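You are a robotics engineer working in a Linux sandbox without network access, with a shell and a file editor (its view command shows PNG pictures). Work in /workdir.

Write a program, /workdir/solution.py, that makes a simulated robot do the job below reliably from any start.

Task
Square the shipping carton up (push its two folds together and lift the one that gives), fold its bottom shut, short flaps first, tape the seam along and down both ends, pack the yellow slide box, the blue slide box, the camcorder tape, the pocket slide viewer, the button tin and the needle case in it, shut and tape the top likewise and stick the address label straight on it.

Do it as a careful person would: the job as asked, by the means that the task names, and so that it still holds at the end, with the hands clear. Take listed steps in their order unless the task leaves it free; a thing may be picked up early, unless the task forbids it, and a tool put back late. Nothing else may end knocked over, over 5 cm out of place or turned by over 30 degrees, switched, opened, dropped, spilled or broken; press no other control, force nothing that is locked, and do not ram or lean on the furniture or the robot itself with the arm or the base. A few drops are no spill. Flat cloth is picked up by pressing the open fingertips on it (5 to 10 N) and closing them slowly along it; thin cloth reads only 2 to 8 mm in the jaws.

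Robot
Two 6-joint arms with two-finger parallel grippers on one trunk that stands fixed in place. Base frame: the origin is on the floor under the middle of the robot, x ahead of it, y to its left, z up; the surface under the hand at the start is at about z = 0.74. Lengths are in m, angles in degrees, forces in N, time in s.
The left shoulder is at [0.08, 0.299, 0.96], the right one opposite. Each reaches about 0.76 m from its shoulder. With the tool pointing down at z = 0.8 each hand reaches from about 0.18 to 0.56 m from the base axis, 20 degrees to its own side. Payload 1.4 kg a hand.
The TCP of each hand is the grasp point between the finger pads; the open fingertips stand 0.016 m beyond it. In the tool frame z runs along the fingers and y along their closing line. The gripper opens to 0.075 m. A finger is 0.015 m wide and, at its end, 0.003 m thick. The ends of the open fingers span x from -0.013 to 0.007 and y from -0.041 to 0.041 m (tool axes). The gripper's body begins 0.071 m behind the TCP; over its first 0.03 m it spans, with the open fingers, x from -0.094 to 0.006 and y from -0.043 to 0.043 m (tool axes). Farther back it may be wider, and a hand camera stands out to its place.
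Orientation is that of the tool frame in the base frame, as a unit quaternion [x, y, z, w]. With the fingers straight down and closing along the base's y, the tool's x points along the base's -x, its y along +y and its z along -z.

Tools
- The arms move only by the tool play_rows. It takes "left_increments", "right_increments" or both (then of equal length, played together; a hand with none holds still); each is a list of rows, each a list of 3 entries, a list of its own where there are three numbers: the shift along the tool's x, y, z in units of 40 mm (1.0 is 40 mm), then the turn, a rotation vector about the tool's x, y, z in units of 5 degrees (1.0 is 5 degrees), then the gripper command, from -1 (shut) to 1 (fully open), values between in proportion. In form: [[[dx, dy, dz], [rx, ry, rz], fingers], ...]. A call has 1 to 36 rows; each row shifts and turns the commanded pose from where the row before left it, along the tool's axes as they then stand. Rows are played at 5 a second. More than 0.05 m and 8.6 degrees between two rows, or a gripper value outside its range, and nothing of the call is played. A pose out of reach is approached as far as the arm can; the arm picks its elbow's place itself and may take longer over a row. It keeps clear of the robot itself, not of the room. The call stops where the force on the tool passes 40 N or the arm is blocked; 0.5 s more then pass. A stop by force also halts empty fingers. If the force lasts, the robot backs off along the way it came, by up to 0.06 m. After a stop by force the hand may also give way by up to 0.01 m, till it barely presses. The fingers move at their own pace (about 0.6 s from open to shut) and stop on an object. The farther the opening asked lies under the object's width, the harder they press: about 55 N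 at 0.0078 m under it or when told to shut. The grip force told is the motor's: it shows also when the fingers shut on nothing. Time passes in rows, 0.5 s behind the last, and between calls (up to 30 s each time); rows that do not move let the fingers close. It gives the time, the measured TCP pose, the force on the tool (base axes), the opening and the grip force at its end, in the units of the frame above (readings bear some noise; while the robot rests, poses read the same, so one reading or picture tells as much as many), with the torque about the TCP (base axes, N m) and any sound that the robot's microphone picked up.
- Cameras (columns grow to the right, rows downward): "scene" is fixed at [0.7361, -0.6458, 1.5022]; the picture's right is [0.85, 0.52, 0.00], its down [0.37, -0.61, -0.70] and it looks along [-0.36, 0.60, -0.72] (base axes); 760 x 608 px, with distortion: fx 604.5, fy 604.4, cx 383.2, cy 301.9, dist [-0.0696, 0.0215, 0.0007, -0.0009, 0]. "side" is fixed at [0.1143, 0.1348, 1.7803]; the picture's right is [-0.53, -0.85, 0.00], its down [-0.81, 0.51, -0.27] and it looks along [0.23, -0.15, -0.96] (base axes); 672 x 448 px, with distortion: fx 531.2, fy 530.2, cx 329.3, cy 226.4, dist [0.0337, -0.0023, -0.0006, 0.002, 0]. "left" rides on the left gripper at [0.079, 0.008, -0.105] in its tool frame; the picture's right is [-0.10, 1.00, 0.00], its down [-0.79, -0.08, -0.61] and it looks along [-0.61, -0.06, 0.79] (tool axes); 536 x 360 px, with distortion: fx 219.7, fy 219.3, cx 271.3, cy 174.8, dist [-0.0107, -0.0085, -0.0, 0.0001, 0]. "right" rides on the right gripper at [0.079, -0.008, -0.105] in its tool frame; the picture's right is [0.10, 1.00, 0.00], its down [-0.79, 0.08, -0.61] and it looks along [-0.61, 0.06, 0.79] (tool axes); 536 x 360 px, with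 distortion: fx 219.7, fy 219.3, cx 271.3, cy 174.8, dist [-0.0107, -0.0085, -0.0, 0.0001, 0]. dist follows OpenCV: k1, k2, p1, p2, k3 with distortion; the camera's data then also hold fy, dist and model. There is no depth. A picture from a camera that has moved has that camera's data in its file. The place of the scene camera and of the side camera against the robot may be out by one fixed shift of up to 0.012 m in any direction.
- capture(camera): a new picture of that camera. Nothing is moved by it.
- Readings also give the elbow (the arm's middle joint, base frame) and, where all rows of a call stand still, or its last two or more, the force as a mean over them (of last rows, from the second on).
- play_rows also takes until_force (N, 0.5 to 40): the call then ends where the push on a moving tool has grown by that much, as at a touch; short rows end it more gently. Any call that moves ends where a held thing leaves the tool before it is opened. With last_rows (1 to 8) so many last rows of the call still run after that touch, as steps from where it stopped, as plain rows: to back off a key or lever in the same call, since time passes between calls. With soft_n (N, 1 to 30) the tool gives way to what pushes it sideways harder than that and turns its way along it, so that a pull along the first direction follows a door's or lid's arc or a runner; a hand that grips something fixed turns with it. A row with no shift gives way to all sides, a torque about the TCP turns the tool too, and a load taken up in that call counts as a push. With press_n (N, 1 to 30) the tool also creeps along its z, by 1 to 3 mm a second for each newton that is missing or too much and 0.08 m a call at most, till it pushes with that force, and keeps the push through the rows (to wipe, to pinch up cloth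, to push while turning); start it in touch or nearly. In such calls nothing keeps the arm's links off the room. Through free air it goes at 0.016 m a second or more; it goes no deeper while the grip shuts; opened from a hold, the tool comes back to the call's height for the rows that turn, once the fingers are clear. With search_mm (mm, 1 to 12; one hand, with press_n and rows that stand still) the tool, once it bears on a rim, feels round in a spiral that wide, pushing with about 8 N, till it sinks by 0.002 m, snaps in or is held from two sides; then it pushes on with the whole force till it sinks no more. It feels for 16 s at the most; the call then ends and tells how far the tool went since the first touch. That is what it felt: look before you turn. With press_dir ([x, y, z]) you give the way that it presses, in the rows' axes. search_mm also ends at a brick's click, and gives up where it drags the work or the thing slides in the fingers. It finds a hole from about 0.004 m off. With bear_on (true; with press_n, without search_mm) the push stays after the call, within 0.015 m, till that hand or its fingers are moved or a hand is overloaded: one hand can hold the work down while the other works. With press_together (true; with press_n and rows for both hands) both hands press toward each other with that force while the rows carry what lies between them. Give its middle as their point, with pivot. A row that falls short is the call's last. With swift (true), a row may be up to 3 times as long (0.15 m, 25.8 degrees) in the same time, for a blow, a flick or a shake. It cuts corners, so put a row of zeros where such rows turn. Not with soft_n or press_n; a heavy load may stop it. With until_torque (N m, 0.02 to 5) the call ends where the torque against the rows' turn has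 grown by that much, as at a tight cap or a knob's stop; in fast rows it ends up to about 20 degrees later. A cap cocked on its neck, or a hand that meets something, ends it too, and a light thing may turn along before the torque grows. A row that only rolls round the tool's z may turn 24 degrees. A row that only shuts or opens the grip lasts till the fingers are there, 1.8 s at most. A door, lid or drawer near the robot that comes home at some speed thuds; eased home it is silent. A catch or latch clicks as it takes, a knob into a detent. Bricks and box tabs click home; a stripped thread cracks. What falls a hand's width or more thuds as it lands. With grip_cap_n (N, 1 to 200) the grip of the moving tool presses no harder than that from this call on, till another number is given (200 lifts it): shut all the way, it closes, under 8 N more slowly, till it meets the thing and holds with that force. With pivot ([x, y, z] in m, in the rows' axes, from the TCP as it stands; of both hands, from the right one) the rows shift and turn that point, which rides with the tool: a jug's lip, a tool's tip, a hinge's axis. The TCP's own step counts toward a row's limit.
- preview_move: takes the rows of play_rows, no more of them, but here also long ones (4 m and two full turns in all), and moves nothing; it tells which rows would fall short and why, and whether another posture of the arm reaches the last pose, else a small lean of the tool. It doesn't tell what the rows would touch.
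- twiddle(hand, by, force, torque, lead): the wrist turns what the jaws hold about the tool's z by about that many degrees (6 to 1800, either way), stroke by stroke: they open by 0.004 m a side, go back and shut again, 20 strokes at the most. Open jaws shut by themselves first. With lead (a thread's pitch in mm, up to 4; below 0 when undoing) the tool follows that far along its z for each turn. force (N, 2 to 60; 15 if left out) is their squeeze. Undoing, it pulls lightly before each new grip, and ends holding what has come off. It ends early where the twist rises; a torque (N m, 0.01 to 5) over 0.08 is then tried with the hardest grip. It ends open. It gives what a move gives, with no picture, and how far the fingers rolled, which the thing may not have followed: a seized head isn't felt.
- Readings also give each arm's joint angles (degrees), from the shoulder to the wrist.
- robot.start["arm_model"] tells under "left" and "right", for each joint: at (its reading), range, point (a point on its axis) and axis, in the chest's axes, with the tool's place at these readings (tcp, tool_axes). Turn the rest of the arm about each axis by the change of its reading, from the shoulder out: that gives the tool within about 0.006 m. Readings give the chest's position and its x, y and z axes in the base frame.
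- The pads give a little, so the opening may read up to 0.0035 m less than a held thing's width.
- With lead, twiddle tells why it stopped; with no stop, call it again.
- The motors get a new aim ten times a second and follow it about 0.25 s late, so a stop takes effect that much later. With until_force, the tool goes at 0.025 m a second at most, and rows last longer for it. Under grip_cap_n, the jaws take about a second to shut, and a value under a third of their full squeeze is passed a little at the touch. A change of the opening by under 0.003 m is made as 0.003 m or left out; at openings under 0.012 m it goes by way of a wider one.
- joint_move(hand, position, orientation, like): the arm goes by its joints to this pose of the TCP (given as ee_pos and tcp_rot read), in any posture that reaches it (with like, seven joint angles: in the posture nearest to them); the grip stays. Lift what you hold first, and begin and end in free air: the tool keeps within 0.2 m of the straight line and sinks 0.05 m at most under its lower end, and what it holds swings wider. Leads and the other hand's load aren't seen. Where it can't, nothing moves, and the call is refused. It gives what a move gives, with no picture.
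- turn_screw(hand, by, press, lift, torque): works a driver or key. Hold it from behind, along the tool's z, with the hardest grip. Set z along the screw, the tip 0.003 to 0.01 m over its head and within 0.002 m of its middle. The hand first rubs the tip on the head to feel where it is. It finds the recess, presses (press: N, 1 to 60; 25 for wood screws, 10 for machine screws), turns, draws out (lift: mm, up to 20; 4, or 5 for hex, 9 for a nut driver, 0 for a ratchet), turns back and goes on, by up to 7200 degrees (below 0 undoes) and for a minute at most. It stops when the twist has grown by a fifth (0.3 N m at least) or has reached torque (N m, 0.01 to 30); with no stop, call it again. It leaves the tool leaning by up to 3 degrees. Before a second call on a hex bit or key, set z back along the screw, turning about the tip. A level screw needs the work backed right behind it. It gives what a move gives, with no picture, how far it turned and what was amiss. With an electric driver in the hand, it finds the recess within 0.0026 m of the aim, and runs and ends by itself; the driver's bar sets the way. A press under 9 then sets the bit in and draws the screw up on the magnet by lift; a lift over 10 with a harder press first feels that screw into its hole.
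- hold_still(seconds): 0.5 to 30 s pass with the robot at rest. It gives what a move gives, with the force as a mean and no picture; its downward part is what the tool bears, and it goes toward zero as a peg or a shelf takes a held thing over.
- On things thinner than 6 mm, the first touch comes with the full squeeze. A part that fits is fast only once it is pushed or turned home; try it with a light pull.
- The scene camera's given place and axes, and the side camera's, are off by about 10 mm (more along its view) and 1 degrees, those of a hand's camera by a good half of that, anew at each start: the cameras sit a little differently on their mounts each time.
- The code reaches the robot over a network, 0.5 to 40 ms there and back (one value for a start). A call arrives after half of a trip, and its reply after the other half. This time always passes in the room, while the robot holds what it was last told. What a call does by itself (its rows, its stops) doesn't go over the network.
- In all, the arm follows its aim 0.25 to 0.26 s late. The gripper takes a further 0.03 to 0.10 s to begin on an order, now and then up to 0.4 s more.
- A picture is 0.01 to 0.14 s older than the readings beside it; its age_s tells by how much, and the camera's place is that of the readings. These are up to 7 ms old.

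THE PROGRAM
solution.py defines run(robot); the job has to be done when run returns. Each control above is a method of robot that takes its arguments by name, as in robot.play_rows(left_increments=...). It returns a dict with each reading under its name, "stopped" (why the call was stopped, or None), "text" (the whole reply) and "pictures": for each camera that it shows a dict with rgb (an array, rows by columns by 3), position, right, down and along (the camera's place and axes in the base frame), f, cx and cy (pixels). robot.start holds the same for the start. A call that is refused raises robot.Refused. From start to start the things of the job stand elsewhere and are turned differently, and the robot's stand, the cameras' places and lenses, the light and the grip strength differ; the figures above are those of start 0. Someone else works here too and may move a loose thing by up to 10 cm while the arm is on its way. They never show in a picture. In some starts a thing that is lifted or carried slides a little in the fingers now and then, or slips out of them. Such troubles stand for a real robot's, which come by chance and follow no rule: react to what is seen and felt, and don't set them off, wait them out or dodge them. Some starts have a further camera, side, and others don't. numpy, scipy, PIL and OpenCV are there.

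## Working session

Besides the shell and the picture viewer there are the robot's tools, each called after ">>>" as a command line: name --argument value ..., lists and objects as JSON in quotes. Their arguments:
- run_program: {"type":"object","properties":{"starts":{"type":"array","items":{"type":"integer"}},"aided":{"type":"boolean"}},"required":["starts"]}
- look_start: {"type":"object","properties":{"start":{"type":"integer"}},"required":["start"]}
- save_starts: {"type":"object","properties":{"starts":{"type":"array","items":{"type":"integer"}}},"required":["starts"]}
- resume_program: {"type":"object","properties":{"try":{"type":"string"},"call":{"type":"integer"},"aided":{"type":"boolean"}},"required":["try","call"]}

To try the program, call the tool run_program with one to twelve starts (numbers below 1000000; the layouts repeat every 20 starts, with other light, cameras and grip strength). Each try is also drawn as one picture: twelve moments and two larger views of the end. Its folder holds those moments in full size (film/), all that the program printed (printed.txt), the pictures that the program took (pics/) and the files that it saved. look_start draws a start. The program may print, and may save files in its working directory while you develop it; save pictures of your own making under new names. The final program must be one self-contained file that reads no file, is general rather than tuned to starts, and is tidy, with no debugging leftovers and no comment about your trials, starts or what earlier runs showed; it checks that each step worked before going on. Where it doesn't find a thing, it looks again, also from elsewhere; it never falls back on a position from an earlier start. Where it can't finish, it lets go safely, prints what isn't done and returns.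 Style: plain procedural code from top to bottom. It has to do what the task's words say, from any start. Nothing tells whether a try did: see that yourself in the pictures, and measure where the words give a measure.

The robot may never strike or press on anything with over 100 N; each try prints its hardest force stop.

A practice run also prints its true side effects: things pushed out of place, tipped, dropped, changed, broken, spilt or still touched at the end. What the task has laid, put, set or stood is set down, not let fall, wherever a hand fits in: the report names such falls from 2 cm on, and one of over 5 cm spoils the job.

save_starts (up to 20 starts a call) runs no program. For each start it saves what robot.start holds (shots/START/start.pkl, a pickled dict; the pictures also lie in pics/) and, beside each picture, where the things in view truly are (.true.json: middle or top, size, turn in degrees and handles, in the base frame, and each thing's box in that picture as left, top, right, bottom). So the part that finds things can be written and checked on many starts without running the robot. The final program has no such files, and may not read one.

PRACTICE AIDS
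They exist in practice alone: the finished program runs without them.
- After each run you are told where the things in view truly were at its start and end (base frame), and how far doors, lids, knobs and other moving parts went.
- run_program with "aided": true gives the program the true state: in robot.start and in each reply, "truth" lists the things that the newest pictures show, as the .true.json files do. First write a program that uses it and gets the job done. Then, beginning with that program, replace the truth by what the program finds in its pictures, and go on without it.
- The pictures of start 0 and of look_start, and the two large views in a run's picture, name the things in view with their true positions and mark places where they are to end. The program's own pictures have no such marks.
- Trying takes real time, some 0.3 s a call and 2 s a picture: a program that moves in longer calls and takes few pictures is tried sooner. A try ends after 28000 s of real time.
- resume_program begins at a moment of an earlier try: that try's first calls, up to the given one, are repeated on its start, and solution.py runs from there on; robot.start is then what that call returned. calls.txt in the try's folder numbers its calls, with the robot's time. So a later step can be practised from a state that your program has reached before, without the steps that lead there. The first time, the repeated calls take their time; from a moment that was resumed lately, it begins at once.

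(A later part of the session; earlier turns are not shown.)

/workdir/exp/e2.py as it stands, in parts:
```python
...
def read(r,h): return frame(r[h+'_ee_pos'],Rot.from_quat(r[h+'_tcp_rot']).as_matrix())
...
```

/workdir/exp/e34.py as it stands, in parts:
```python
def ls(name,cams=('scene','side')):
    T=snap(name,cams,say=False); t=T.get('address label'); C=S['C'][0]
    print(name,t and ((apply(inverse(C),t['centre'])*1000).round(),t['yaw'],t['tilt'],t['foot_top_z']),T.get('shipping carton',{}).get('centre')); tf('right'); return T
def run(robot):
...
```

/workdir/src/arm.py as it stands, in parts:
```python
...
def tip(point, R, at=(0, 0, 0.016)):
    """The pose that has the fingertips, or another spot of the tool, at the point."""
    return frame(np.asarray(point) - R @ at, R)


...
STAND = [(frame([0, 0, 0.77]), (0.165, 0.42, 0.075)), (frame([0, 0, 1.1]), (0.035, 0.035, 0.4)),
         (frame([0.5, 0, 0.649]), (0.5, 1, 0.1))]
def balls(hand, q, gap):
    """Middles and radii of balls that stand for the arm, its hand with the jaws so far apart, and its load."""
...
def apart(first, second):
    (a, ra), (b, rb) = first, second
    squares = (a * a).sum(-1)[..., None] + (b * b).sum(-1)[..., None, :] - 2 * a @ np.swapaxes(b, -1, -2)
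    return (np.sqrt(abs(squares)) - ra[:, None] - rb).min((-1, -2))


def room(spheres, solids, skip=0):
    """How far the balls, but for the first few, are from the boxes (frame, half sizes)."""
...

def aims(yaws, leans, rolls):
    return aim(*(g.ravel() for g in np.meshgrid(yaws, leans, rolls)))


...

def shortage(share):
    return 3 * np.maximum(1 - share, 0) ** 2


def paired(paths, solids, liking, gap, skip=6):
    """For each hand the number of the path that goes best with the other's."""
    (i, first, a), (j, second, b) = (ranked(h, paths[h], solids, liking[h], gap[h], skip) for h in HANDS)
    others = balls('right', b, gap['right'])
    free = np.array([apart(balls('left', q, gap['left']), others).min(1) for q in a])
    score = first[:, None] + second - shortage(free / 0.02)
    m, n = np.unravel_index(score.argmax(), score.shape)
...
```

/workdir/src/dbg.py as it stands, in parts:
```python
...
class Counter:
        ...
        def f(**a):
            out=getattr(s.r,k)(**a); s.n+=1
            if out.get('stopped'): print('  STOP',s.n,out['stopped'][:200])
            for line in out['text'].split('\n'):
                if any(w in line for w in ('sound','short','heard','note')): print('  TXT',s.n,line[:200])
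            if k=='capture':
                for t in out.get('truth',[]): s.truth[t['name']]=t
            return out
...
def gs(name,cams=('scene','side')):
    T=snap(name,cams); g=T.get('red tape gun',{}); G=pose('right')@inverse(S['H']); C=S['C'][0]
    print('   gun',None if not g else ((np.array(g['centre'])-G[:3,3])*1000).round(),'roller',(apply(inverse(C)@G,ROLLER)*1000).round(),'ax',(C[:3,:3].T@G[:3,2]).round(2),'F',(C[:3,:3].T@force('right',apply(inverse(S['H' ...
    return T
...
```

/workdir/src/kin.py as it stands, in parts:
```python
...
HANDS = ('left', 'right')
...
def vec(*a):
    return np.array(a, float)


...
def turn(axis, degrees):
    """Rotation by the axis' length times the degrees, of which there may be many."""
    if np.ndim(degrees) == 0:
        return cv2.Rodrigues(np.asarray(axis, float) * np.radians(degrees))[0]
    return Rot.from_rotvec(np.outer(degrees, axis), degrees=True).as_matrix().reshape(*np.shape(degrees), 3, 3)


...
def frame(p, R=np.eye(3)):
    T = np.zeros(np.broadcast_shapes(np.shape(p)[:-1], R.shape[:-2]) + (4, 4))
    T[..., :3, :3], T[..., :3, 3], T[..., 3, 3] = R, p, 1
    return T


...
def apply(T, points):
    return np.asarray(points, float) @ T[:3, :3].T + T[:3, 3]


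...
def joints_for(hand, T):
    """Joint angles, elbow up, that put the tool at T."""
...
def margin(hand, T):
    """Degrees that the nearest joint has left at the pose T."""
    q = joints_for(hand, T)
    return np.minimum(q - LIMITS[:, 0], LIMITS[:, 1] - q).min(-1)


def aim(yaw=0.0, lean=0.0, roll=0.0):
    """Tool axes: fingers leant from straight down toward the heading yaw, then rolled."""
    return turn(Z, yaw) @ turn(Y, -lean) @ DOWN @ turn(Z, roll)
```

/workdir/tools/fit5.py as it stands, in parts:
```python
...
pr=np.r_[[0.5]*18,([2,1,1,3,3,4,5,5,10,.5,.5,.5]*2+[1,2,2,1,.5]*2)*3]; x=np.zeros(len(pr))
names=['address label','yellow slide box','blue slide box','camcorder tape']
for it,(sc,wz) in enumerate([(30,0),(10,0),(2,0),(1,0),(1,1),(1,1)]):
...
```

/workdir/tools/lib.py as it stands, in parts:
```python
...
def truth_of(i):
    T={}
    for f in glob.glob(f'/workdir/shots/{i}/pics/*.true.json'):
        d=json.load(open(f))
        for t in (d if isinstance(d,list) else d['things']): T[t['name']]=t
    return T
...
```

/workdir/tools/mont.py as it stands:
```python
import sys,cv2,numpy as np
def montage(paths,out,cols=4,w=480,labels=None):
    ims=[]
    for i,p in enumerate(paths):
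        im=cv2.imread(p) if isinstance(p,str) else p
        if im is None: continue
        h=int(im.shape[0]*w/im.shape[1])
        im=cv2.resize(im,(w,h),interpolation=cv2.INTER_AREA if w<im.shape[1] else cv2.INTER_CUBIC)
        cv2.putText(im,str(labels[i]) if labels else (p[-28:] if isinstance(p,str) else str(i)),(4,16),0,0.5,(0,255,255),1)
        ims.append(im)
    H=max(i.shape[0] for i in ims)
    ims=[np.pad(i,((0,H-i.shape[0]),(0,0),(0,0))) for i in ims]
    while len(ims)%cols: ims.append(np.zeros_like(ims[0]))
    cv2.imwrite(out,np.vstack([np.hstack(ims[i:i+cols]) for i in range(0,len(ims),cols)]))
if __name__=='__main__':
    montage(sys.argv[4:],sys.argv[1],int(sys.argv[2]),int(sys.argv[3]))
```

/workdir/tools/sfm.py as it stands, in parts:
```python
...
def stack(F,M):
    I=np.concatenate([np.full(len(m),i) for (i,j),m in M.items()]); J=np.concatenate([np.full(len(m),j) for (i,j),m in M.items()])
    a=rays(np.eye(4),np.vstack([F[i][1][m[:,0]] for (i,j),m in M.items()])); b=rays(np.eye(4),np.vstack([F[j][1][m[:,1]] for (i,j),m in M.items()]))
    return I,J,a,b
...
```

View /workdir/v/m.png

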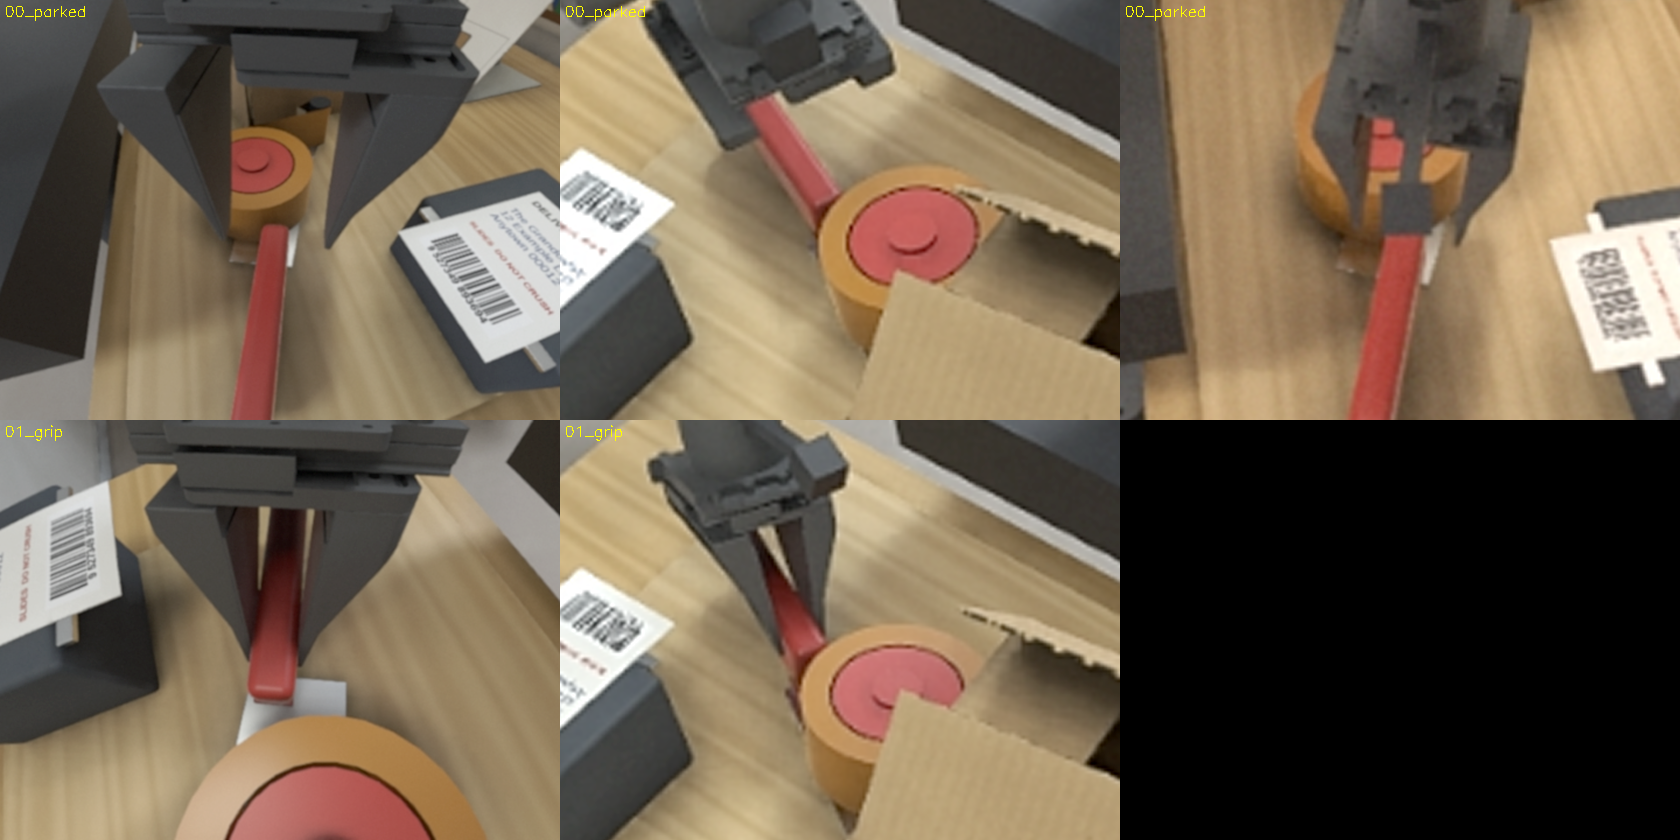

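```bash
cd /workdir && cat > /tmp/g3.py <<'EOF'
exec(open('/workdir/tools/lib.py').read())
ROLLER=vec(0.141,-0.05,0)
def gun(C,x,z,b):
    R=turn(Y,b)@turn(X,90); return C@frame(vec(x,0,z)-R@ROLLER,R)
GB=np.array([(x,-0.0176,0,0.021) for x in(-0.135,-0.105,-0.075,-0.045)]+[(0.038,0.01,0,0.055),(0.115,-0.035,0,0.03)])
par=np.array([g.ravel() for g in np.meshgrid(range(-180,180,20),(0,15,30,45),range(-120,121,30))]).T; A=aim(*par.T)
H=frame([-0.042,-0.0176,0],aim(0,5,180))
for yc in (-0.115,-0.04):
  for xc in (0.37,0.40,0.43):
    for hd in (-65,-55,-45,-35):
      row=[]
      for zc in (0.873,0.799):
        C=frame([xc,yc,zc],turn(Z,hd))
        xs=(-0.02,0.03,0.08); TL=C@np.concatenate([tip([x,0.0,0.05],A) for x in xs]); ok=np.nonzero(margin('left',TL)>8)[0]; TL=TL[ok]
        BL=balls('left',joints_for('left',TL),0); f=room(BL,STAND)
        G=[gun(C,*k) for k in((0.15,-0.005,105),(0.1,0.07,105),(0.02,0.062,105),(-0.11,0.066,30),(-0.124,-0.005,30),(-0.124,-0.005,55))]; T=np.array([g@H for g in G]); rs=1
        for k,(g,t) in enumerate(zip(G,T)):
            c,r=balls('right',joints_for('right',t),0.022); B=(np.r_[c,apply(g,GB[:,:3])],np.r_[r,GB[:,3]]); rs=min(rs,room(B,STAND))
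            if k>2: f=np.minimum(f,apart(BL,B))
        k=ok[f.argmax()]
        row.append(f"{margin('right',T).round().astype(int)} st{rs*1000:.0f} hold{margin('left',C@tip([-0.075,0,0.125],aim(0,20))):.0f} free{f.max()*1000:.0f} {xs[k//len(A)]} {par[k%len(A)]}")
      print(yc,xc,hd,' | '.join(row))
EOF
python3 /tmp/g3.py
```

```text
-0.115 0.37 -65 [36 44 36 24 23 31] st7 hold15 free0 0.03 [-20  45  30] | [28 30 21 24 23 31] st6 hold34 free22 0.03 [ 0 30 60]
-0.115 0.37 -55 [33 39 41 29 28 35] st-17 hold17 free5 0.03 [ -40   45 -120] | [33 39 27 29 15 27] st-17 hold35 free24 0.03 [ 0 30 60]
-0.115 0.37 -45 [27 31 40 35 27 26] st-42 hold16 free37 0.08 [ -40   45 -120] | [27 31 33 25  5 16] st-42 hold34 free43 0.08 [ -40   45 -120]
-0.115 0.37 -35 [20 23 30 24 16 18] st-24 hold14 free56 0.08 [ -40   30 -120] | [20 23 30 14 -5  6] st-24 hold32 free78 0.08 [ -40   30 -120]
-0.115 0.4 -65 [42 48 40 28 27 36] st27 hold11 free-10 0.03 [-20  45  60] | [32 35 26 28 23 32] st26 hold31 free18 0.03 [-20  30  60]
-0.115 0.4 -55 [35 40 45 34 31 37] st7 hold13 free-5 -0.02 [40 30  0] | [35 40 32 29 14 27] st6 hold32 free26 0.03 [ 40  30 -30]
-0.115 0.4 -45 [28 32 40 35 26 27] st-11 hold13 free24 0.08 [ -40   45 -120] | [28 32 40 25  4 18] st-11 hold32 free39 0.08 [ -40   45 -120]
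-0.115 0.4 -35 [21 24 30 24 16 18] st-8 hold10 free51 0.08 [ -40   45 -120] | [21 24 30 14 -6  7] st-8 hold30 free63 0.08 [ -40   30 -120]
-0.115 0.43 -65 [44 51 45 32 31 41] st44 hold2 free-18 -0.02 [ 40  30 -30] | [34 41 32 32 23 32] st36 hold27 free10 0.03 [  0  30 -90]
-0.115 0.43 -55 [36 41 51 39 31 38] st28 hold6 free-8 0.03 [ 20  45 -30] | [36 41 39 29 14 27] st28 hold29 free18 0.03 [-20  30  60]
-0.115 0.43 -45 [29 32 40 35 26 28] st15 hold7 free7 0.03 [ -40   45 -120] | [29 32 40 24  4 19] st15 hold29 free27 0.03 [-60  45  30]
-0.115 0.43 -35 [22 24 30 24 16 20] st13 hold4 free45 0.08 [ -40   45 -120] | [22 24 30 14 -7  9] st13 hold27 free51 0.08 [ -40   45 -120]
-0.04 0.37 -65 [33 42 38 23 22 29] st3 hold21 free-5 0.03 [-20  45  30] | [24 28 24 23 22 29] st4 hold38 free2 0.03 [-20  45  30]
-0.04 0.37 -55 [43 50 42 29 28 37] st-16 hold22 free7 0.03 [ 20  45 -30] | [32 37 29 29 26 33] st-16 hold39 free16 0.03 [ 20  30 -60]
-0.04 0.37 -45 [38 43 47 36 32 41] st-38 hold23 free10 0.03 [-40  45  30] | [37 43 35 31 16 28] st-38 hold40 free13 0.03 [-40  45  30]
-0.04 0.37 -35 [30 34 43 38 27 30] st-56 hold22 free53 0.08 [ -60   45 -120] | [30 34 42 25  7 22] st-56 hold39 free53 0.08 [ -60   45 -120]
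-0.04 0.4 -65 [38 47 42 27 26 33] st20 hold18 free-5 0.03 [  0  45 -60] | [30 34 29 27 26 33] st20 hold36 free1 0.03 [ -20   45 -120]
-0.04 0.4 -55 [47 53 47 33 32 42] st3 hold20 free6 0.03 [-20  45  30] | [34 43 34 33 25 33] st4 hold38 free17 0.03 [ 20  30 120]
-0.04 0.4 -45 [38 43 53 41 32 42] st-12 hold21 free12 0.03 [ 0 30 90] | [38 43 41 30 16 28] st-12 hold38 free15 0.03 [-40  45  30]
-0.04 0.4 -35 [30 34 42 38 26 31] st-25 hold20 free41 0.08 [ -40   45 -120] | [30 34 42 25  6 23] st-25 hold38 free41 0.08 [ -60   45 -120]
-0.04 0.43 -65 [45 53 47 30 29 37] st37 hold15 free-13 0.03 [   0   30 -120] | [31 40 35 30 29 37] st35 hold33 free0 0.03 [ 20  45 -30]
-0.04 0.43 -55 [47 53 52 37 36 46] st21 hold18 free4 0.03 [-20  45  30] | [37 50 40 37 25 33] st21 hold35 free20 0.03 [ 0 30 60]
-0.04 0.43 -45 [38 43 53 45 32 43] st10 hold19 free6 0.03 [ 0 30 60] | [38 43 47 30 16 28] st10 hold36 free22 0.03 [40 45  0]
-0.04 0.43 -35 [31 34 41 38 26 33] st3 hold18 free32 0.03 [ -40   30 -120] | [31 34 41 25  6 24] st3 hold36 free36 0.03 [ -40   30 -120]
```

```bash
cd /workdir && cat > /tmp/g4.py <<'EOF'
exec(open('/workdir/tools/lib.py').read())
ROLLER=vec(0.141,-0.05,0)
def gun(C,x,z,b):
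    R=turn(Y,b)@turn(X,90); return C@frame(vec(x,0,z)-R@ROLLER,R)
GB=np.array([(x,-0.0176,0,0.019) for x in(-0.138,-0.105,-0.075,-0.045)]+[(0.038+0.028*np.cos(a),0.01+0.028*np.sin(a),0,0.034) for a in np.arange(6)*1.047]+[(0.115,-0.035,0,0.03)])
par=np.array([g.ravel() for g in np.meshgrid(range(-180,180,20),(0,10,20,30,40,50),range(-120,121,20))]).T; A=aim(*par.T)
H=frame([-0.042,-0.0176,0],aim(0,0,180))
yc=float(sys.argv[1])
for xc in (0.37,0.40,0.43):
    for hd in (-90,-75,-60,-50,-40):
      row=[]
      for zc in (0.873,0.799):
        C=frame([xc,yc,zc],turn(Z,hd))
        xs=(-0.06,-0.02,0.03,0.08); TL=C@np.concatenate([tip([x,0.055,0.05],A) for x in xs]); ok=np.nonzero(margin('left',TL)>8)[0]; TL=TL[ok]
        BL=balls('left',joints_for('left',TL),0); best=(-9,)
        for b in (5,20,35):
          f=room(BL,STAND); rs=1
          G=[gun(C,*k) for k in((-0.11,0.066,b),(-0.124,-0.005,b),(-0.124,-0.005,52))]; T=np.array([g@H for g in G])
          for k,(g,t) in enumerate(zip(G,T)):
            c,r=balls('right',joints_for('right',t),0.022); B=(np.r_[c,apply(g,GB[:,:3])],np.r_[r,GB[:,3]]); rs=min(rs,room(B,STAND))
            f=np.minimum(f,apart(BL,B))
          k=ok[f.argmax()]
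          best=max(best,(min(rs,f.max()),f"b{b} m{margin('right',T).min():.0f} st{rs*1000:.0f} free{f.max()*1000:.0f} {xs[k//len(A)]} {par[k%len(A)]}"))
        row.append(best[1])
      print(yc,xc,hd,' | '.join(row))
EOF
(OMP_NUM_THREADS=1 python3 /tmp/g4.py -0.04 > /tmp/a.txt &  OMP_NUM_THREADS=1 python3 /tmp/g4.py -0.115 > /tmp/b.txt; wait); cat /tmp/a.txt /tmp/b.txt
```

```text
-0.04 0.37 -90 b5 m-6 st40 free8 0.03 [80 50 20] | b20 m7 st23 free23 0.03 [60 50  0]
-0.04 0.37 -75 b35 m21 st27 free-4 -0.06 [-20  50 -20] | b35 m21 st26 free6 -0.06 [-20  50 -40]
-0.04 0.37 -60 b35 m31 st-0 free12 -0.02 [-20  40 -20] | b35 m22 st0 free23 -0.06 [-40  50 -20]
-0.04 0.37 -50 b35 m29 st-17 free26 -0.06 [-40  50 -20] | b35 m14 st-17 free26 -0.06 [-40  50 -20]
-0.04 0.37 -40 b35 m25 st-33 free46 -0.06 [-60  50 -80] | b35 m5 st-33 free50 -0.06 [-60  50 -80]
-0.04 0.4 -90 b5 m-6 st47 free7 0.03 [80 50 20] | b20 m-6 st33 free33 0.03 [40 30 80]
-0.04 0.4 -75 b35 m25 st41 free-10 -0.06 [-20  50   0] | b35 m25 st42 free6 -0.06 [-20  50 -40]
-0.04 0.4 -60 b35 m35 st18 free11 -0.02 [-20  40 -20] | b35 m22 st18 free26 -0.06 [-40  50 -20]
-0.04 0.4 -50 b35 m29 st5 free21 -0.06 [-40  50 -20] | b35 m14 st5 free29 -0.06 [-40  50 -40]
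-0.04 0.4 -40 b35 m25 st-4 free42 -0.06 [-60  50 -20] | b35 m5 st-4 free46 -0.06 [-60  50 -40]
-0.04 0.43 -90 b5 m-6 st52 free5 0.03 [80 50  0] | b20 m-6 st38 free39 0.03 [ 80  40 -20]
-0.04 0.43 -75 b20 m26 st47 free-9 -0.02 [ 40  40 -20] | b35 m28 st42 free5 -0.02 [80 50 20]
-0.04 0.43 -60 b5 m26 st16 free11 0.03 [ 0 50 20] | b35 m23 st35 free26 -0.06 [-40  50 -20]
-0.04 0.43 -50 b35 m30 st26 free11 -0.06 [-40  50 -20] | b35 m14 st26 free32 -0.06 [-40  50 -60]
-0.04 0.43 -40 b35 m25 st21 free42 -0.06 [-60  50 -20] | b35 m6 st21 free46 -0.06 [-60  50 -40]
-0.115 0.37 -90 b5 m13 st40 free-13 -0.06 [ 20  30 -80] | b20 m14 st22 free12 -0.02 [80 50 40]
-0.115 0.37 -75 b20 m21 st24 free8 0.03 [ 20  40 -80] | b35 m22 st32 free19 0.03 [ 0 40 20]
-0.115 0.37 -60 b35 m27 st3 free17 -0.06 [ -60   50 -120] | b35 m10 st2 free37 -0.02 [-40  50 -40]
-0.115 0.37 -50 b35 m24 st-18 free48 -0.06 [-60  50 -80] | b35 m2 st-18 free52 -0.06 [-60  50 -80]
-0.115 0.37 -40 b35 m17 st-17 free84 0.03 [-60  50 -40] | b35 m-6 st-17 free88 0.03 [-60  50 -40]
-0.115 0.4 -90 b5 m16 st50 free-15 -0.06 [ 20  30 -80] | b20 m17 st35 free10 -0.02 [80 50 40]
-0.115 0.4 -75 b20 m25 st42 free-0 -0.02 [-20  40  20] | b20 m21 st19 free12 0.03 [ 0 50 20]
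-0.115 0.4 -60 b20 m20 st9 free21 -0.06 [-40  50 -20] | b35 m11 st24 free32 -0.06 [-40  50 -60]
-0.115 0.4 -50 b35 m24 st9 free41 -0.02 [ -60   50 -100] | b35 m3 st9 free52 -0.06 [-60  50 -80]
-0.115 0.4 -40 b35 m18 st2 free81 0.03 [-60  50 -60] | b35 m-7 st2 free83 0.03 [-60  50 -40]
-0.115 0.43 -90 b5 m19 st66 free-18 -0.06 [  20   40 -100] | b5 m19 st26 free6 -0.02 [80 50 40]
-0.115 0.43 -75 b5 m27 st37 free-4 -0.06 [ 20  20 -80] | b20 m22 st19 free12 0.03 [ 20  40 -80]
-0.115 0.43 -60 b5 m13 st21 free13 -0.06 [-40  50 -80] | b35 m12 st42 free23 -0.06 [-40  50 -20]
-0.115 0.43 -50 b35 m24 st36 free40 -0.06 [ -60   50 -100] | b35 m3 st36 free42 -0.06 [-60  50 -20]
-0.115 0.43 -40 b35 m19 st30 free67 -0.02 [-60  50 -60] | b35 m-6 st30 free67 -0.02 [-60  50 -60]
```

```bash
cd /workdir
cat > /tmp/o1.py <<'EOF'
exec(open('/workdir/tools/lib.py').read())
HI={'left':frame([-0.11,0,0.044],turn(Z,-90)),'right':frame([0.11,0,0.044],turn(Z,90)),'front':frame([0,-0.075,0.048]),'back':frame([0,0.075,0.048],turn(Z,180))}
def fl(n,a): return HI[n]@frame([0,0,0],turn(X,-a))
def slab(n,a): return (fl(n,a)@frame([0,0,0.0375]),(0.11 if n in('front','back') else 0.073,0.002,0.0375))
WALLS=[(HI[n]@frame([0,0,-0.046]),(0.11 if n in('front','back') else 0.075,0.002,0.046)) for n in HI]
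def stations(x,ys,hd,zs=(0.873,0.799)): return [frame([x+dx,y,z],turn(Z,hd+dh)) for z in zs for y in ys for dx,dh in((0.01,4),(-0.01,-4),(0.01,-4))]
SA=stations(0.35,(-0.06,-0.115),-62); SB=stations(0.43,(-0.05,-0.115),-46)
par=np.array([g.ravel() for g in np.meshgrid(range(-180,180,10),range(0,61,10),range(-180,180,15))]).T; A=aim(*par.T)
def search(name,hand,steps,Cs,gap=0,top=4,A=A,par=par,at=(0,0,0.016)):
    """steps: (point, solids, [other poses])"""
    T=np.stack([tip(p,A,at) for p,_,_ in steps],1); m=np.min([margin(hand,C@T).min(1) for C in Cs],0); k=np.nonzero(m>min(6,m.max()-5))[0]
    mate=HANDS[hand=='left']; f=np.ones(len(k)); g=np.ones(len(k)); C=Cs[0]
    for i,(p,sol,oth) in enumerate(steps):
        B=balls(hand,joints_for(hand,C@T[k,i]),gap); f=np.minimum(f,room(B,[(C@s,h) for s,h in sol]+STAND,6))
        for o in oth: g=np.minimum(g,apart(B,balls(mate,joints_for(mate,C@o),0.0)))
    sc=np.minimum(np.minimum(m[k],f*1000),g*600)+0.05*(m[k]+f*1000+np.minimum(g,0.06)*600)
    print(name,*[f'{par[k[j]]} m{m[k[j]]:.0f} f{f[j]*1000:.0f} o{g[j]*1000:.0f} |' for j in np.argsort(-sc)[:top]])
def Gf(a): return fl('front',a)@frame([-0.092,0,0.052],aim(0,55))
def Gb(a): return fl('back',a)@frame([0.092,0,0.052],aim(180,55))
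if __name__=='__main__':
    L1=fl('front',0)@frame([-0.05,0,0.057],aim(0,45)); print('L1',min(margin('left',C@L1) for C in SA),'Gf',[min(margin('left',C@Gf(a)) for C in SS).round() for a,SS in((0,SA),(42,SA),(42,SB),(68,SB))],'Gb',[min(margin('left',C@Gb(a)) for C in SB).round() for a in(0,42,68)],'iron',[min(margin('right',C@tip([-0.058,0.018,z],aim(180,40,180),[-0.007,0,0.016])) for C in SA).round() for z in(0.04,0.09,0.135)])
    up=[slab('front',0),slab('back',0)]+WALLS
    search('Rtip right','right',[(apply(fl('right',a),[y,-o,0.057]),up+[slab('right',a)],[L1]) for a,y,o in((0,-0.043,0.025),(0,-0.043,0.004),(40,-0.04,0.004),(110,-0.02,0.004))],SA)
    for nm in('front','back'):
      for x in(0.05,0.08):
        p2=np.array([(180,l,r) for l in range(-40,61,10) for r in(0,180)]); search('Rgrip %s %g'%(nm,x),'right',[([x,0.075 if nm=='back' else -0.075,z],[],[L1]) for z in(0.105,0.15)],SA,A=aim(*p2.T),par=p2,at=(0,0,0))
    R1=frame([0.08,-0.075,0.105],aim(180,20))
    search('Ltip left','left',[(apply(fl('left',a),[y,-o,0.057]),up+[slab('left',a),slab('right',55)],[R1]) for a,y,o in((0,0.03,0.025),(0,0.03,0.004),(40,0.03,0.004),(110,0.015,0.004))],SA)
    for x in(0,0.04):
        search('Rtip front %g'%x,'right',[(apply(fl('front',a),[x,-o,0.055]),WALLS+[slab('front',a),slab('back',b)],O) for a,o,b,O in((42,0.03,0,[Gf(42)]),(42,0.004,0,[Gf(42)]),(68,0.004,0,[Gf(68)]),(90,0.004,42,[Gb(0),Gb(42)]))],SB)
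        search('Rtip back %g'%x,'right',[(apply(fl('back',a),[-x,-o,0.055]),WALLS+[slab('front',47),slab('back',a)],O) for a,o,O in((42,0.03,[Gb(42)]),(42,0.004,[Gb(42)]),(68,0.004,[Gb(68)]),(90,0.004,[]))],SB)
EOF
time python3 /tmp/o1.py
```

```text
L1 46.1263303209419 Gf [np.float64(26.0), np.float64(30.0), np.float64(36.0), np.float64(22.0)] Gb [np.float64(43.0), np.float64(31.0), np.float64(15.0)] iron [np.float64(20.0), np.float64(10.0), np.float64(-0.0)]
Rtip right [ 80  10 -15] m17 f18 o51 | [90 10  0] m16 f20 o60 | [80 10  0] m17 f16 o62 | [90 10 15] m16 f16 o70 |
Rgrip front 0.05 [180  10 180] m0 f207 o8 | [180  10   0] m0 f197 o9 | [180  20 180] m-2 f205 o31 | [180   0   0] m2 f183 o-7 |
Rgrip front 0.08 [180   0   0] m2 f197 o22 | [180   0 180] m2 f207 o18 | [180 -10 180] m1 f207 o2 | [180 -10   0] m1 f184 o6 |
Rgrip back 0.05 [180  10   0] m-23 f153 o47 | [180   0 180] m-24 f152 o65 | [180 -10 180] m-25 f153 o58 | [180   0   0] m-24 f152 o30 |
Rgrip back 0.08 [180   0 180] m-24 f152 o72 | [180   0   0] m-23 f152 o47 | [180 -10 180] m-24 f153 o64 | [180 -10   0] m-24 f150 o29 |
Ltip left [-10  40 -15] m40 f22 o72 | [-20  30 -15] m34 f22 o55 | [-20  40   0] m41 f21 o78 | [-30  30   0] m30 f21 o52 |
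Rtip front 0 [100  40  15] m44 f41 o65 | [100  40  30] m44 f39 o68 | [110  40  15] m37 f41 o73 | [90 30 45] m37 f39 o65 |
Rtip back 0 [ 50  30 -30] m15 f9 o24 | [ 50  30 -45] m15 f6 o19 | [110  30  15] m18 f5 o68 | [ 50  30 -15] m16 f6 o21 |
Rtip front 0.04 [90 40  0] m47 f43 o90 | [80 40  0] m45 f43 o82 | [70 40  0] m44 f43 o73 | [100  40   0] m42 f43 o92 |
Rtip back 0.04 [ 50  30 -30] m15 f9 o60 | [ 30  40 -45] m12 f8 o36 | [ 30  40 -60] m11 f7 o27 | [ 50  30 -45] m16 f6 o56 |
real	0m5.199s
user	0m5.082s
sys	0m0.299s
```

```bash
cd /workdir && cat > /tmp/lay2.py <<'EOF'
exec(open('/workdir/tools/lib.py').read())
col={'yellow slide box':(0,200,230),'blue slide box':(200,80,0),'camcorder tape':(30,30,30),'pocket slide viewer':(170,170,170),'button tin':(30,30,200),'needle case':(30,150,30)}
ims=[]
for i in range(20):
    T=truth_of(i); cx,cy,_=T['shipping carton']['centre']; im=np.full((330,440,3),255,np.uint8)
    def px(p): p=np.array(p); return np.c_[(cy+0.46-p[:,1])*620,(0.65-p[:,0])*620].astype(np.int32)
    def rect(c,yaw,a,b,k,t=1):
        P=px(apply(frame([*c[:2],0],turn(Z,yaw)),[[a,b,0],[a,-b,0],[-a,-b,0],[-a,b,0]]))
        cv2.fillPoly(im,[P],k) if t<0 else cv2.polylines(im,[P],True,k,t)
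    b=T['packing board']; rect(b['centre'],b['yaw'],.46,.18,(200,200,200))
    rect([cx,cy-0.075],0,.123,.185,(50,100,160)); yc=min(-0.08,cy-0.015)
    rect([cx+0.06,cy-0.1],0,.123,.11,(255,150,150)); rect([0.43,yc],-46,.11,.075,(255,0,255)); rect([0.35,yc],-62,.11,.075,(0,200,200))
    for n,k in col.items():
        if n in T: t=T[n]; rect(t['centre'],t['yaw'],t['size'][0]/2,t['size'][1]/2,k,-1)
    for p in px([[cx+0.125,cy-0.015],[cx,cy+0.116]]): cv2.circle(im,tuple(map(int,p)),3,(0,0,255),-1)
    cv2.putText(im,'%d cy %.3f'%(i,cy),(5,320),0,0.6,(0,0,0),2); ims.append(im)
cv2.imwrite('/workdir/v/m.png',np.vstack([np.hstack(ims[r*4:r*4+4]) for r in range(5)]))
EOF
python3 /tmp/lay2.py
```

```text
(no output)
```

View /workdir/v/m.png

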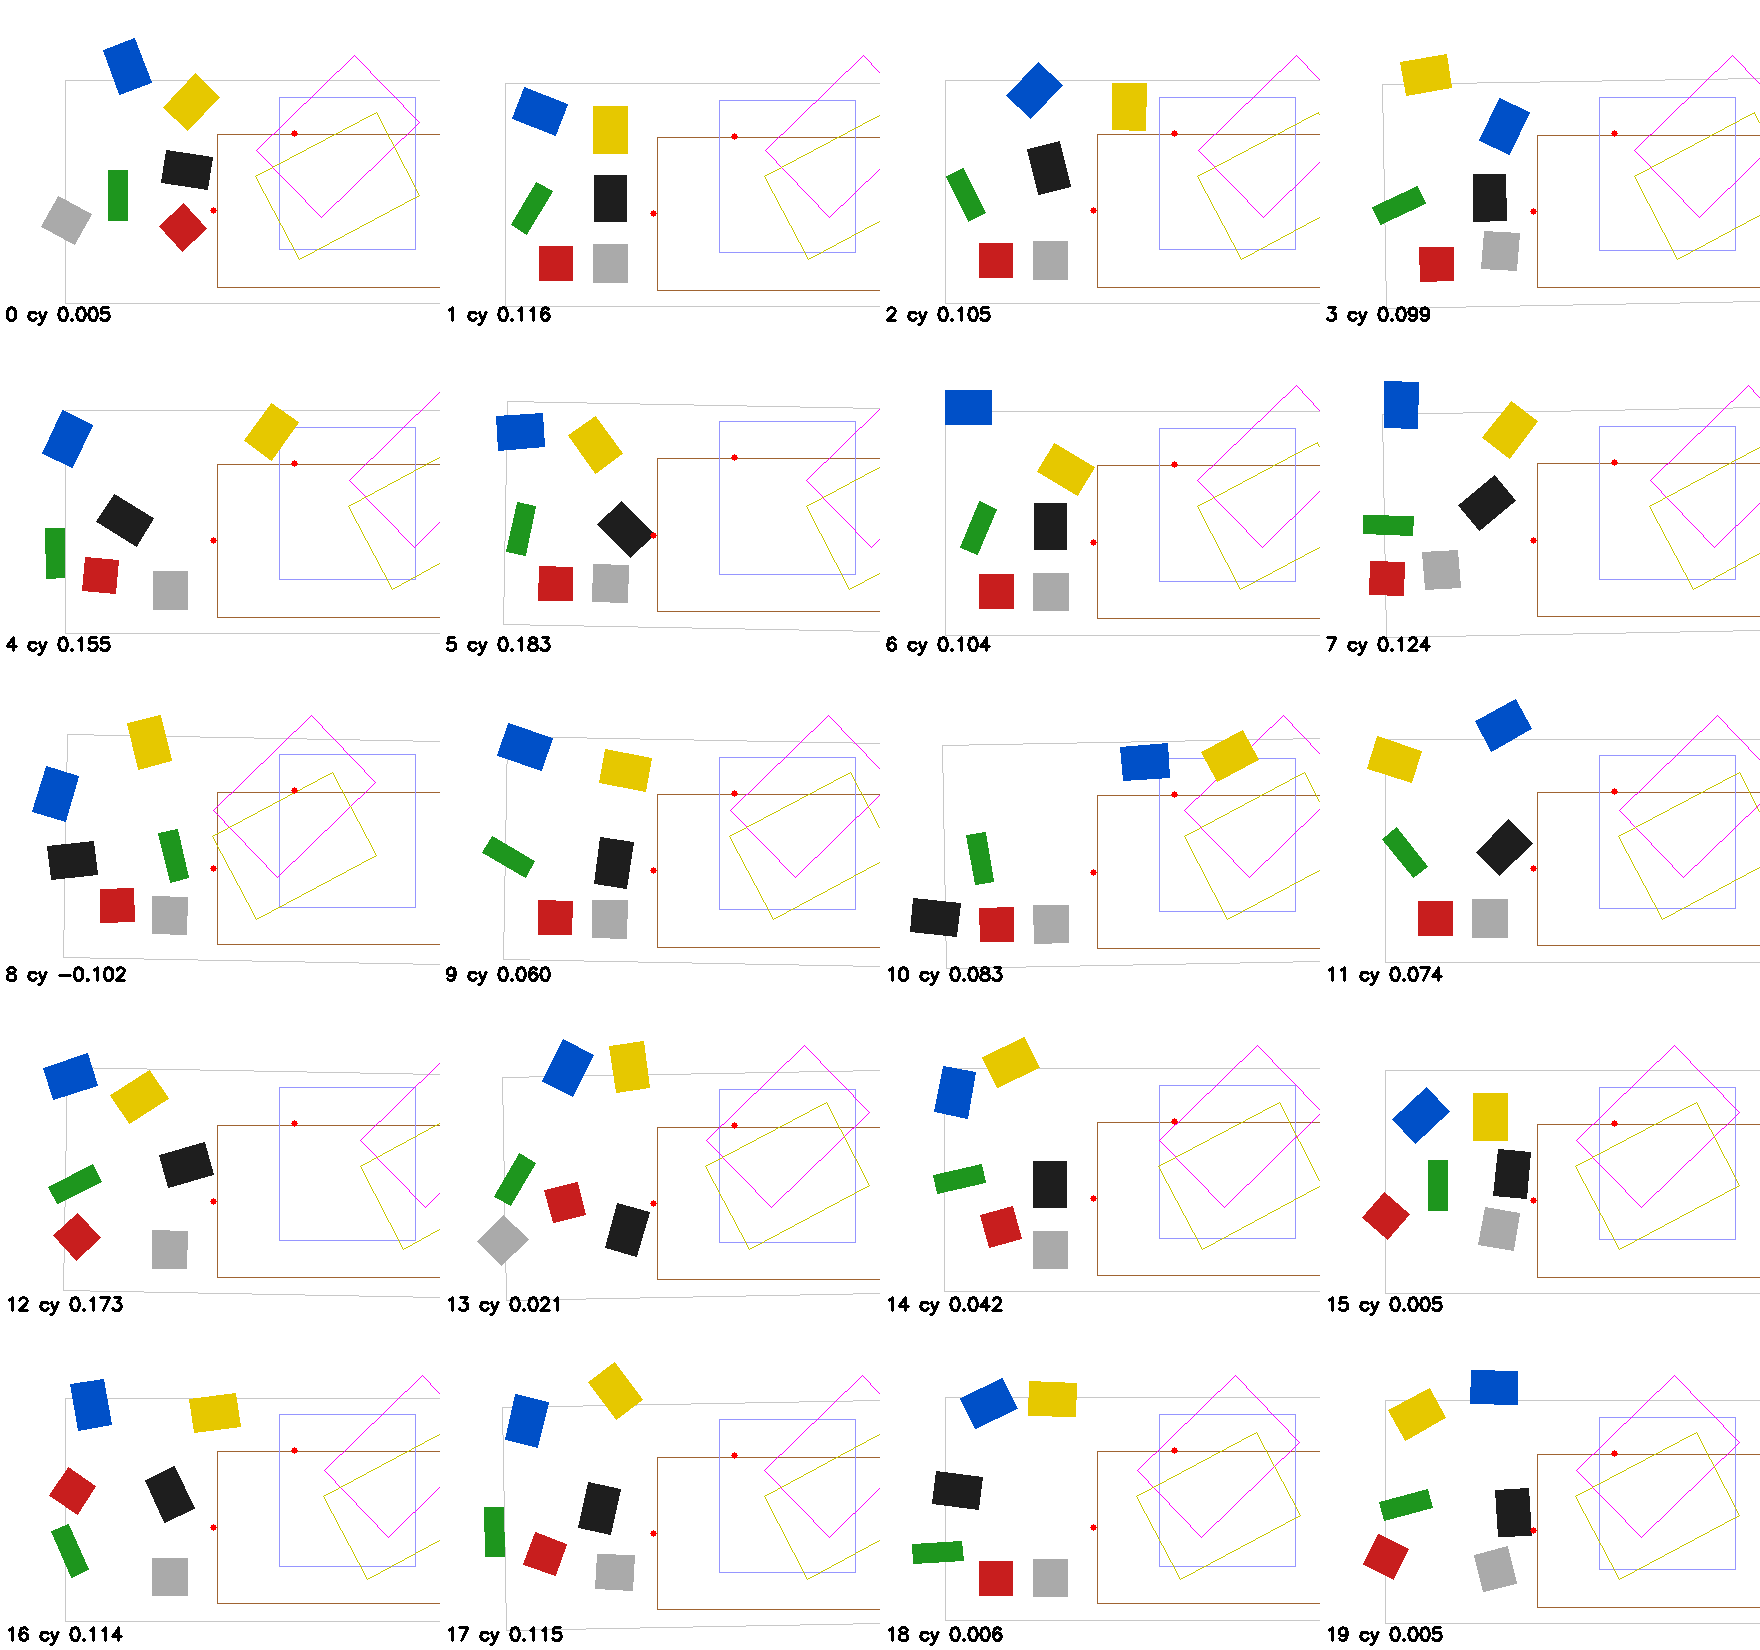

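```bash
cd /workdir && cat exp/e4.py; grep -h "heard" runs/051*/printed.txt runs/052*/printed.txt runs/053*/printed.txt | head -8; head -c 1500 runs/023*/printed.txt; python3 - <<'EOF'
import re
s=open('/workdir/src/arm.py').read()
i=s.index("def aims(yaws")
s=s[:i]+'''def shortage(share):
    return 3 * np.maximum(1 - share, 0) ** 2


def merit(hand, paths, solids, gap=0.0):
    """What each of many paths (path, step, 4, 4) is worth by the reach and the room that it leaves."""
    swept = balls(hand, joints_for(hand, paths), gap)
    free = np.minimum(room(swept, solids), room(swept, STAND, 6)).min(1)
    return -shortage(margin(hand, paths).min(1) / 12) - shortage((free + 0.004) / 0.012)
'''
open('/workdir/src/arm.py','w').write(s)
EOF
```

```text
def run(robot):
    if start(robot) is None:
        pics=survey(); pickle.dump((pics,S['mount']),open('survey.pkl','wb'))
        print(calibrate(pics))
        print(S['offset'],{h:S['mount'][h][:3,3] for h in HANDS})
        check('cal')
    cx,cy,_=S['truth0']['shipping carton']['centre']
    x=cx-0.015
    RL=turn(X,-5)@aim(0,8); RR=turn(X,15)@aim(0,8)
    swing({'left':tip([x,cy+0.122,0.83],RL),'right':tip([x,cy-0.272,0.83],RR)},grip={'left':SHUT,'right':SHUT})
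    snap('above',['left','right'])
    for z in (0.765,0.757,0.753,0.749,0.745,0.741,0.737):
        move({'left':tip([x,cy+0.122,z],RL),'right':tip([x,cy-0.272,z],RR)},speed=0.08); print(z); tell('left','right')
    move({'left':tip([x,cy+0.114,0.749],RL),'right':tip([x,cy-0.272,0.752],RR)},speed=0.08)
    check('down')
    for d in (0.0,0.01,0.02,0.03,0.04):
        move({'left':tip([x,cy+0.114-d/2,0.749],RL),'right':tip([x,cy-0.262+d/2,0.752],RR)},speed=0.03); snap('push',['scene']); tell('left','right')
    for a in (5,10,20,30,45,60,75,90):
        c,s=np.cos(np.radians(a)),np.sin(np.radians(a)); k=0.02*max(0,1-a/60)
        move({'left':tip([x,cy+0.114-k,0.749],turn(X,-a/90*25)@RL),'right':tip([x,cy-0.112-0.15*c+k,0.752+0.143*s],turn(X,a/90*25)@RR)},speed=0.04); snap('lift%d'%a,['scene']); tell('left','right')
    check('sq')
  TXT 343 heard: rip
  TXT 347 heard: rip
  TXT 351 heard: rip
  TXT 362 heard: rip
  TXT 365 heard: rip
  TXT 367 heard: rip
  TXT 373 heard: rip
  TXT 377 heard: rip
      l [0.428 0.03  0.752] e[ 0  3 -2] f[ -0.9  -0.8 -15.1] r [ 0.427 -0.217  0.755] e[2 0 2] f[-0.1  0.2 -0.4]
0 c [0.308, 0.042, 0.751] -88.0 0 ftf=0 rtf=0 ltf=0 btf=0 rw=2
CHECK pin 64 t 78.7
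1 lift2 [0.308, 0.042, 0.751] -88.0 0 ftf=0 rtf=0 ltf=0 btf=0 rw=2 bw=178
      l [0.427 0.03  0.752] e[-1  3 -2] f[ -1.2  -5.6 -15.2] r [ 0.427 -0.204  0.756] e[2 8 5] f[-0.3  3.9 -3. ]
2 lift6 [0.308, 0.042, 0.751] -88.0 0 ftf=0 rtf=0 ltf=0 btf=0 rw=4 bw=175
      l [0.427 0.03  0.752] e[-1  3 -2] f[ -1.2  -5.6 -15.2] r [ 0.427 -0.204  0.762] e[2 7 1] f[-0.3  4.8  4. ]
3 lift12 None None None ftf=0 rtf=0 ltf=0 btf=0 rw=9 bw=170
      l [0.427 0.03  0.752] e[-1  3 -2] f[ -1.2  -5.6 -15.2] r [ 0.426 -0.202  0.775] e[ 1  7 -1] f[-0.5  4.3  4.7]
4 lift20 None None None ftf=0 rtf=0 ltf=0 btf=0 rw=18 bw=161 lw=18
      l [0.427 0.03  0.752] e[-1  3 -2] f[ -1.2  -5.6 -15.2] r [ 0.427 -0.196  0.798] e[2 7 2] f[-0.1  4.6  3.7]
5 lift30 None None None ftf=0 rtf=0 ltf=0 btf=0 rw=30 bw=150 lw=30
      l [0.427 0.03  0.752] e[-1  3 -2] f[ -1.1  -5.6 -15.2] r [ 0.426 -0.184  0.825] e[1 9 6] f[-0.4  4.9  2. ]
6 lift40 None None None ftf=0 btf=0 rtf=0 ltf=0 rw=41 bw=138 lw=41
      l [0.427 0.03  0.752] e[-1  3 -2] f[ -1.1  -5.6 -15.2] r [ 0.426 -0.167  0.848] e[ 1 11  8] f[-0.3  4.4  1.5]
7 lift50 None None None ftf=1 btf=0 rtf=0 ltf=0 bw=127 rw=52 lw=52
      l [0.427 0.03  0.752] e[-1  3 -2] f[ -1.1  -5.6 -15.2] r [ 0.427 -0.145  0.867] e[ 2 15  9] f[-0.1  3.6  1.6]
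8 lift60 None None None ftf=
```

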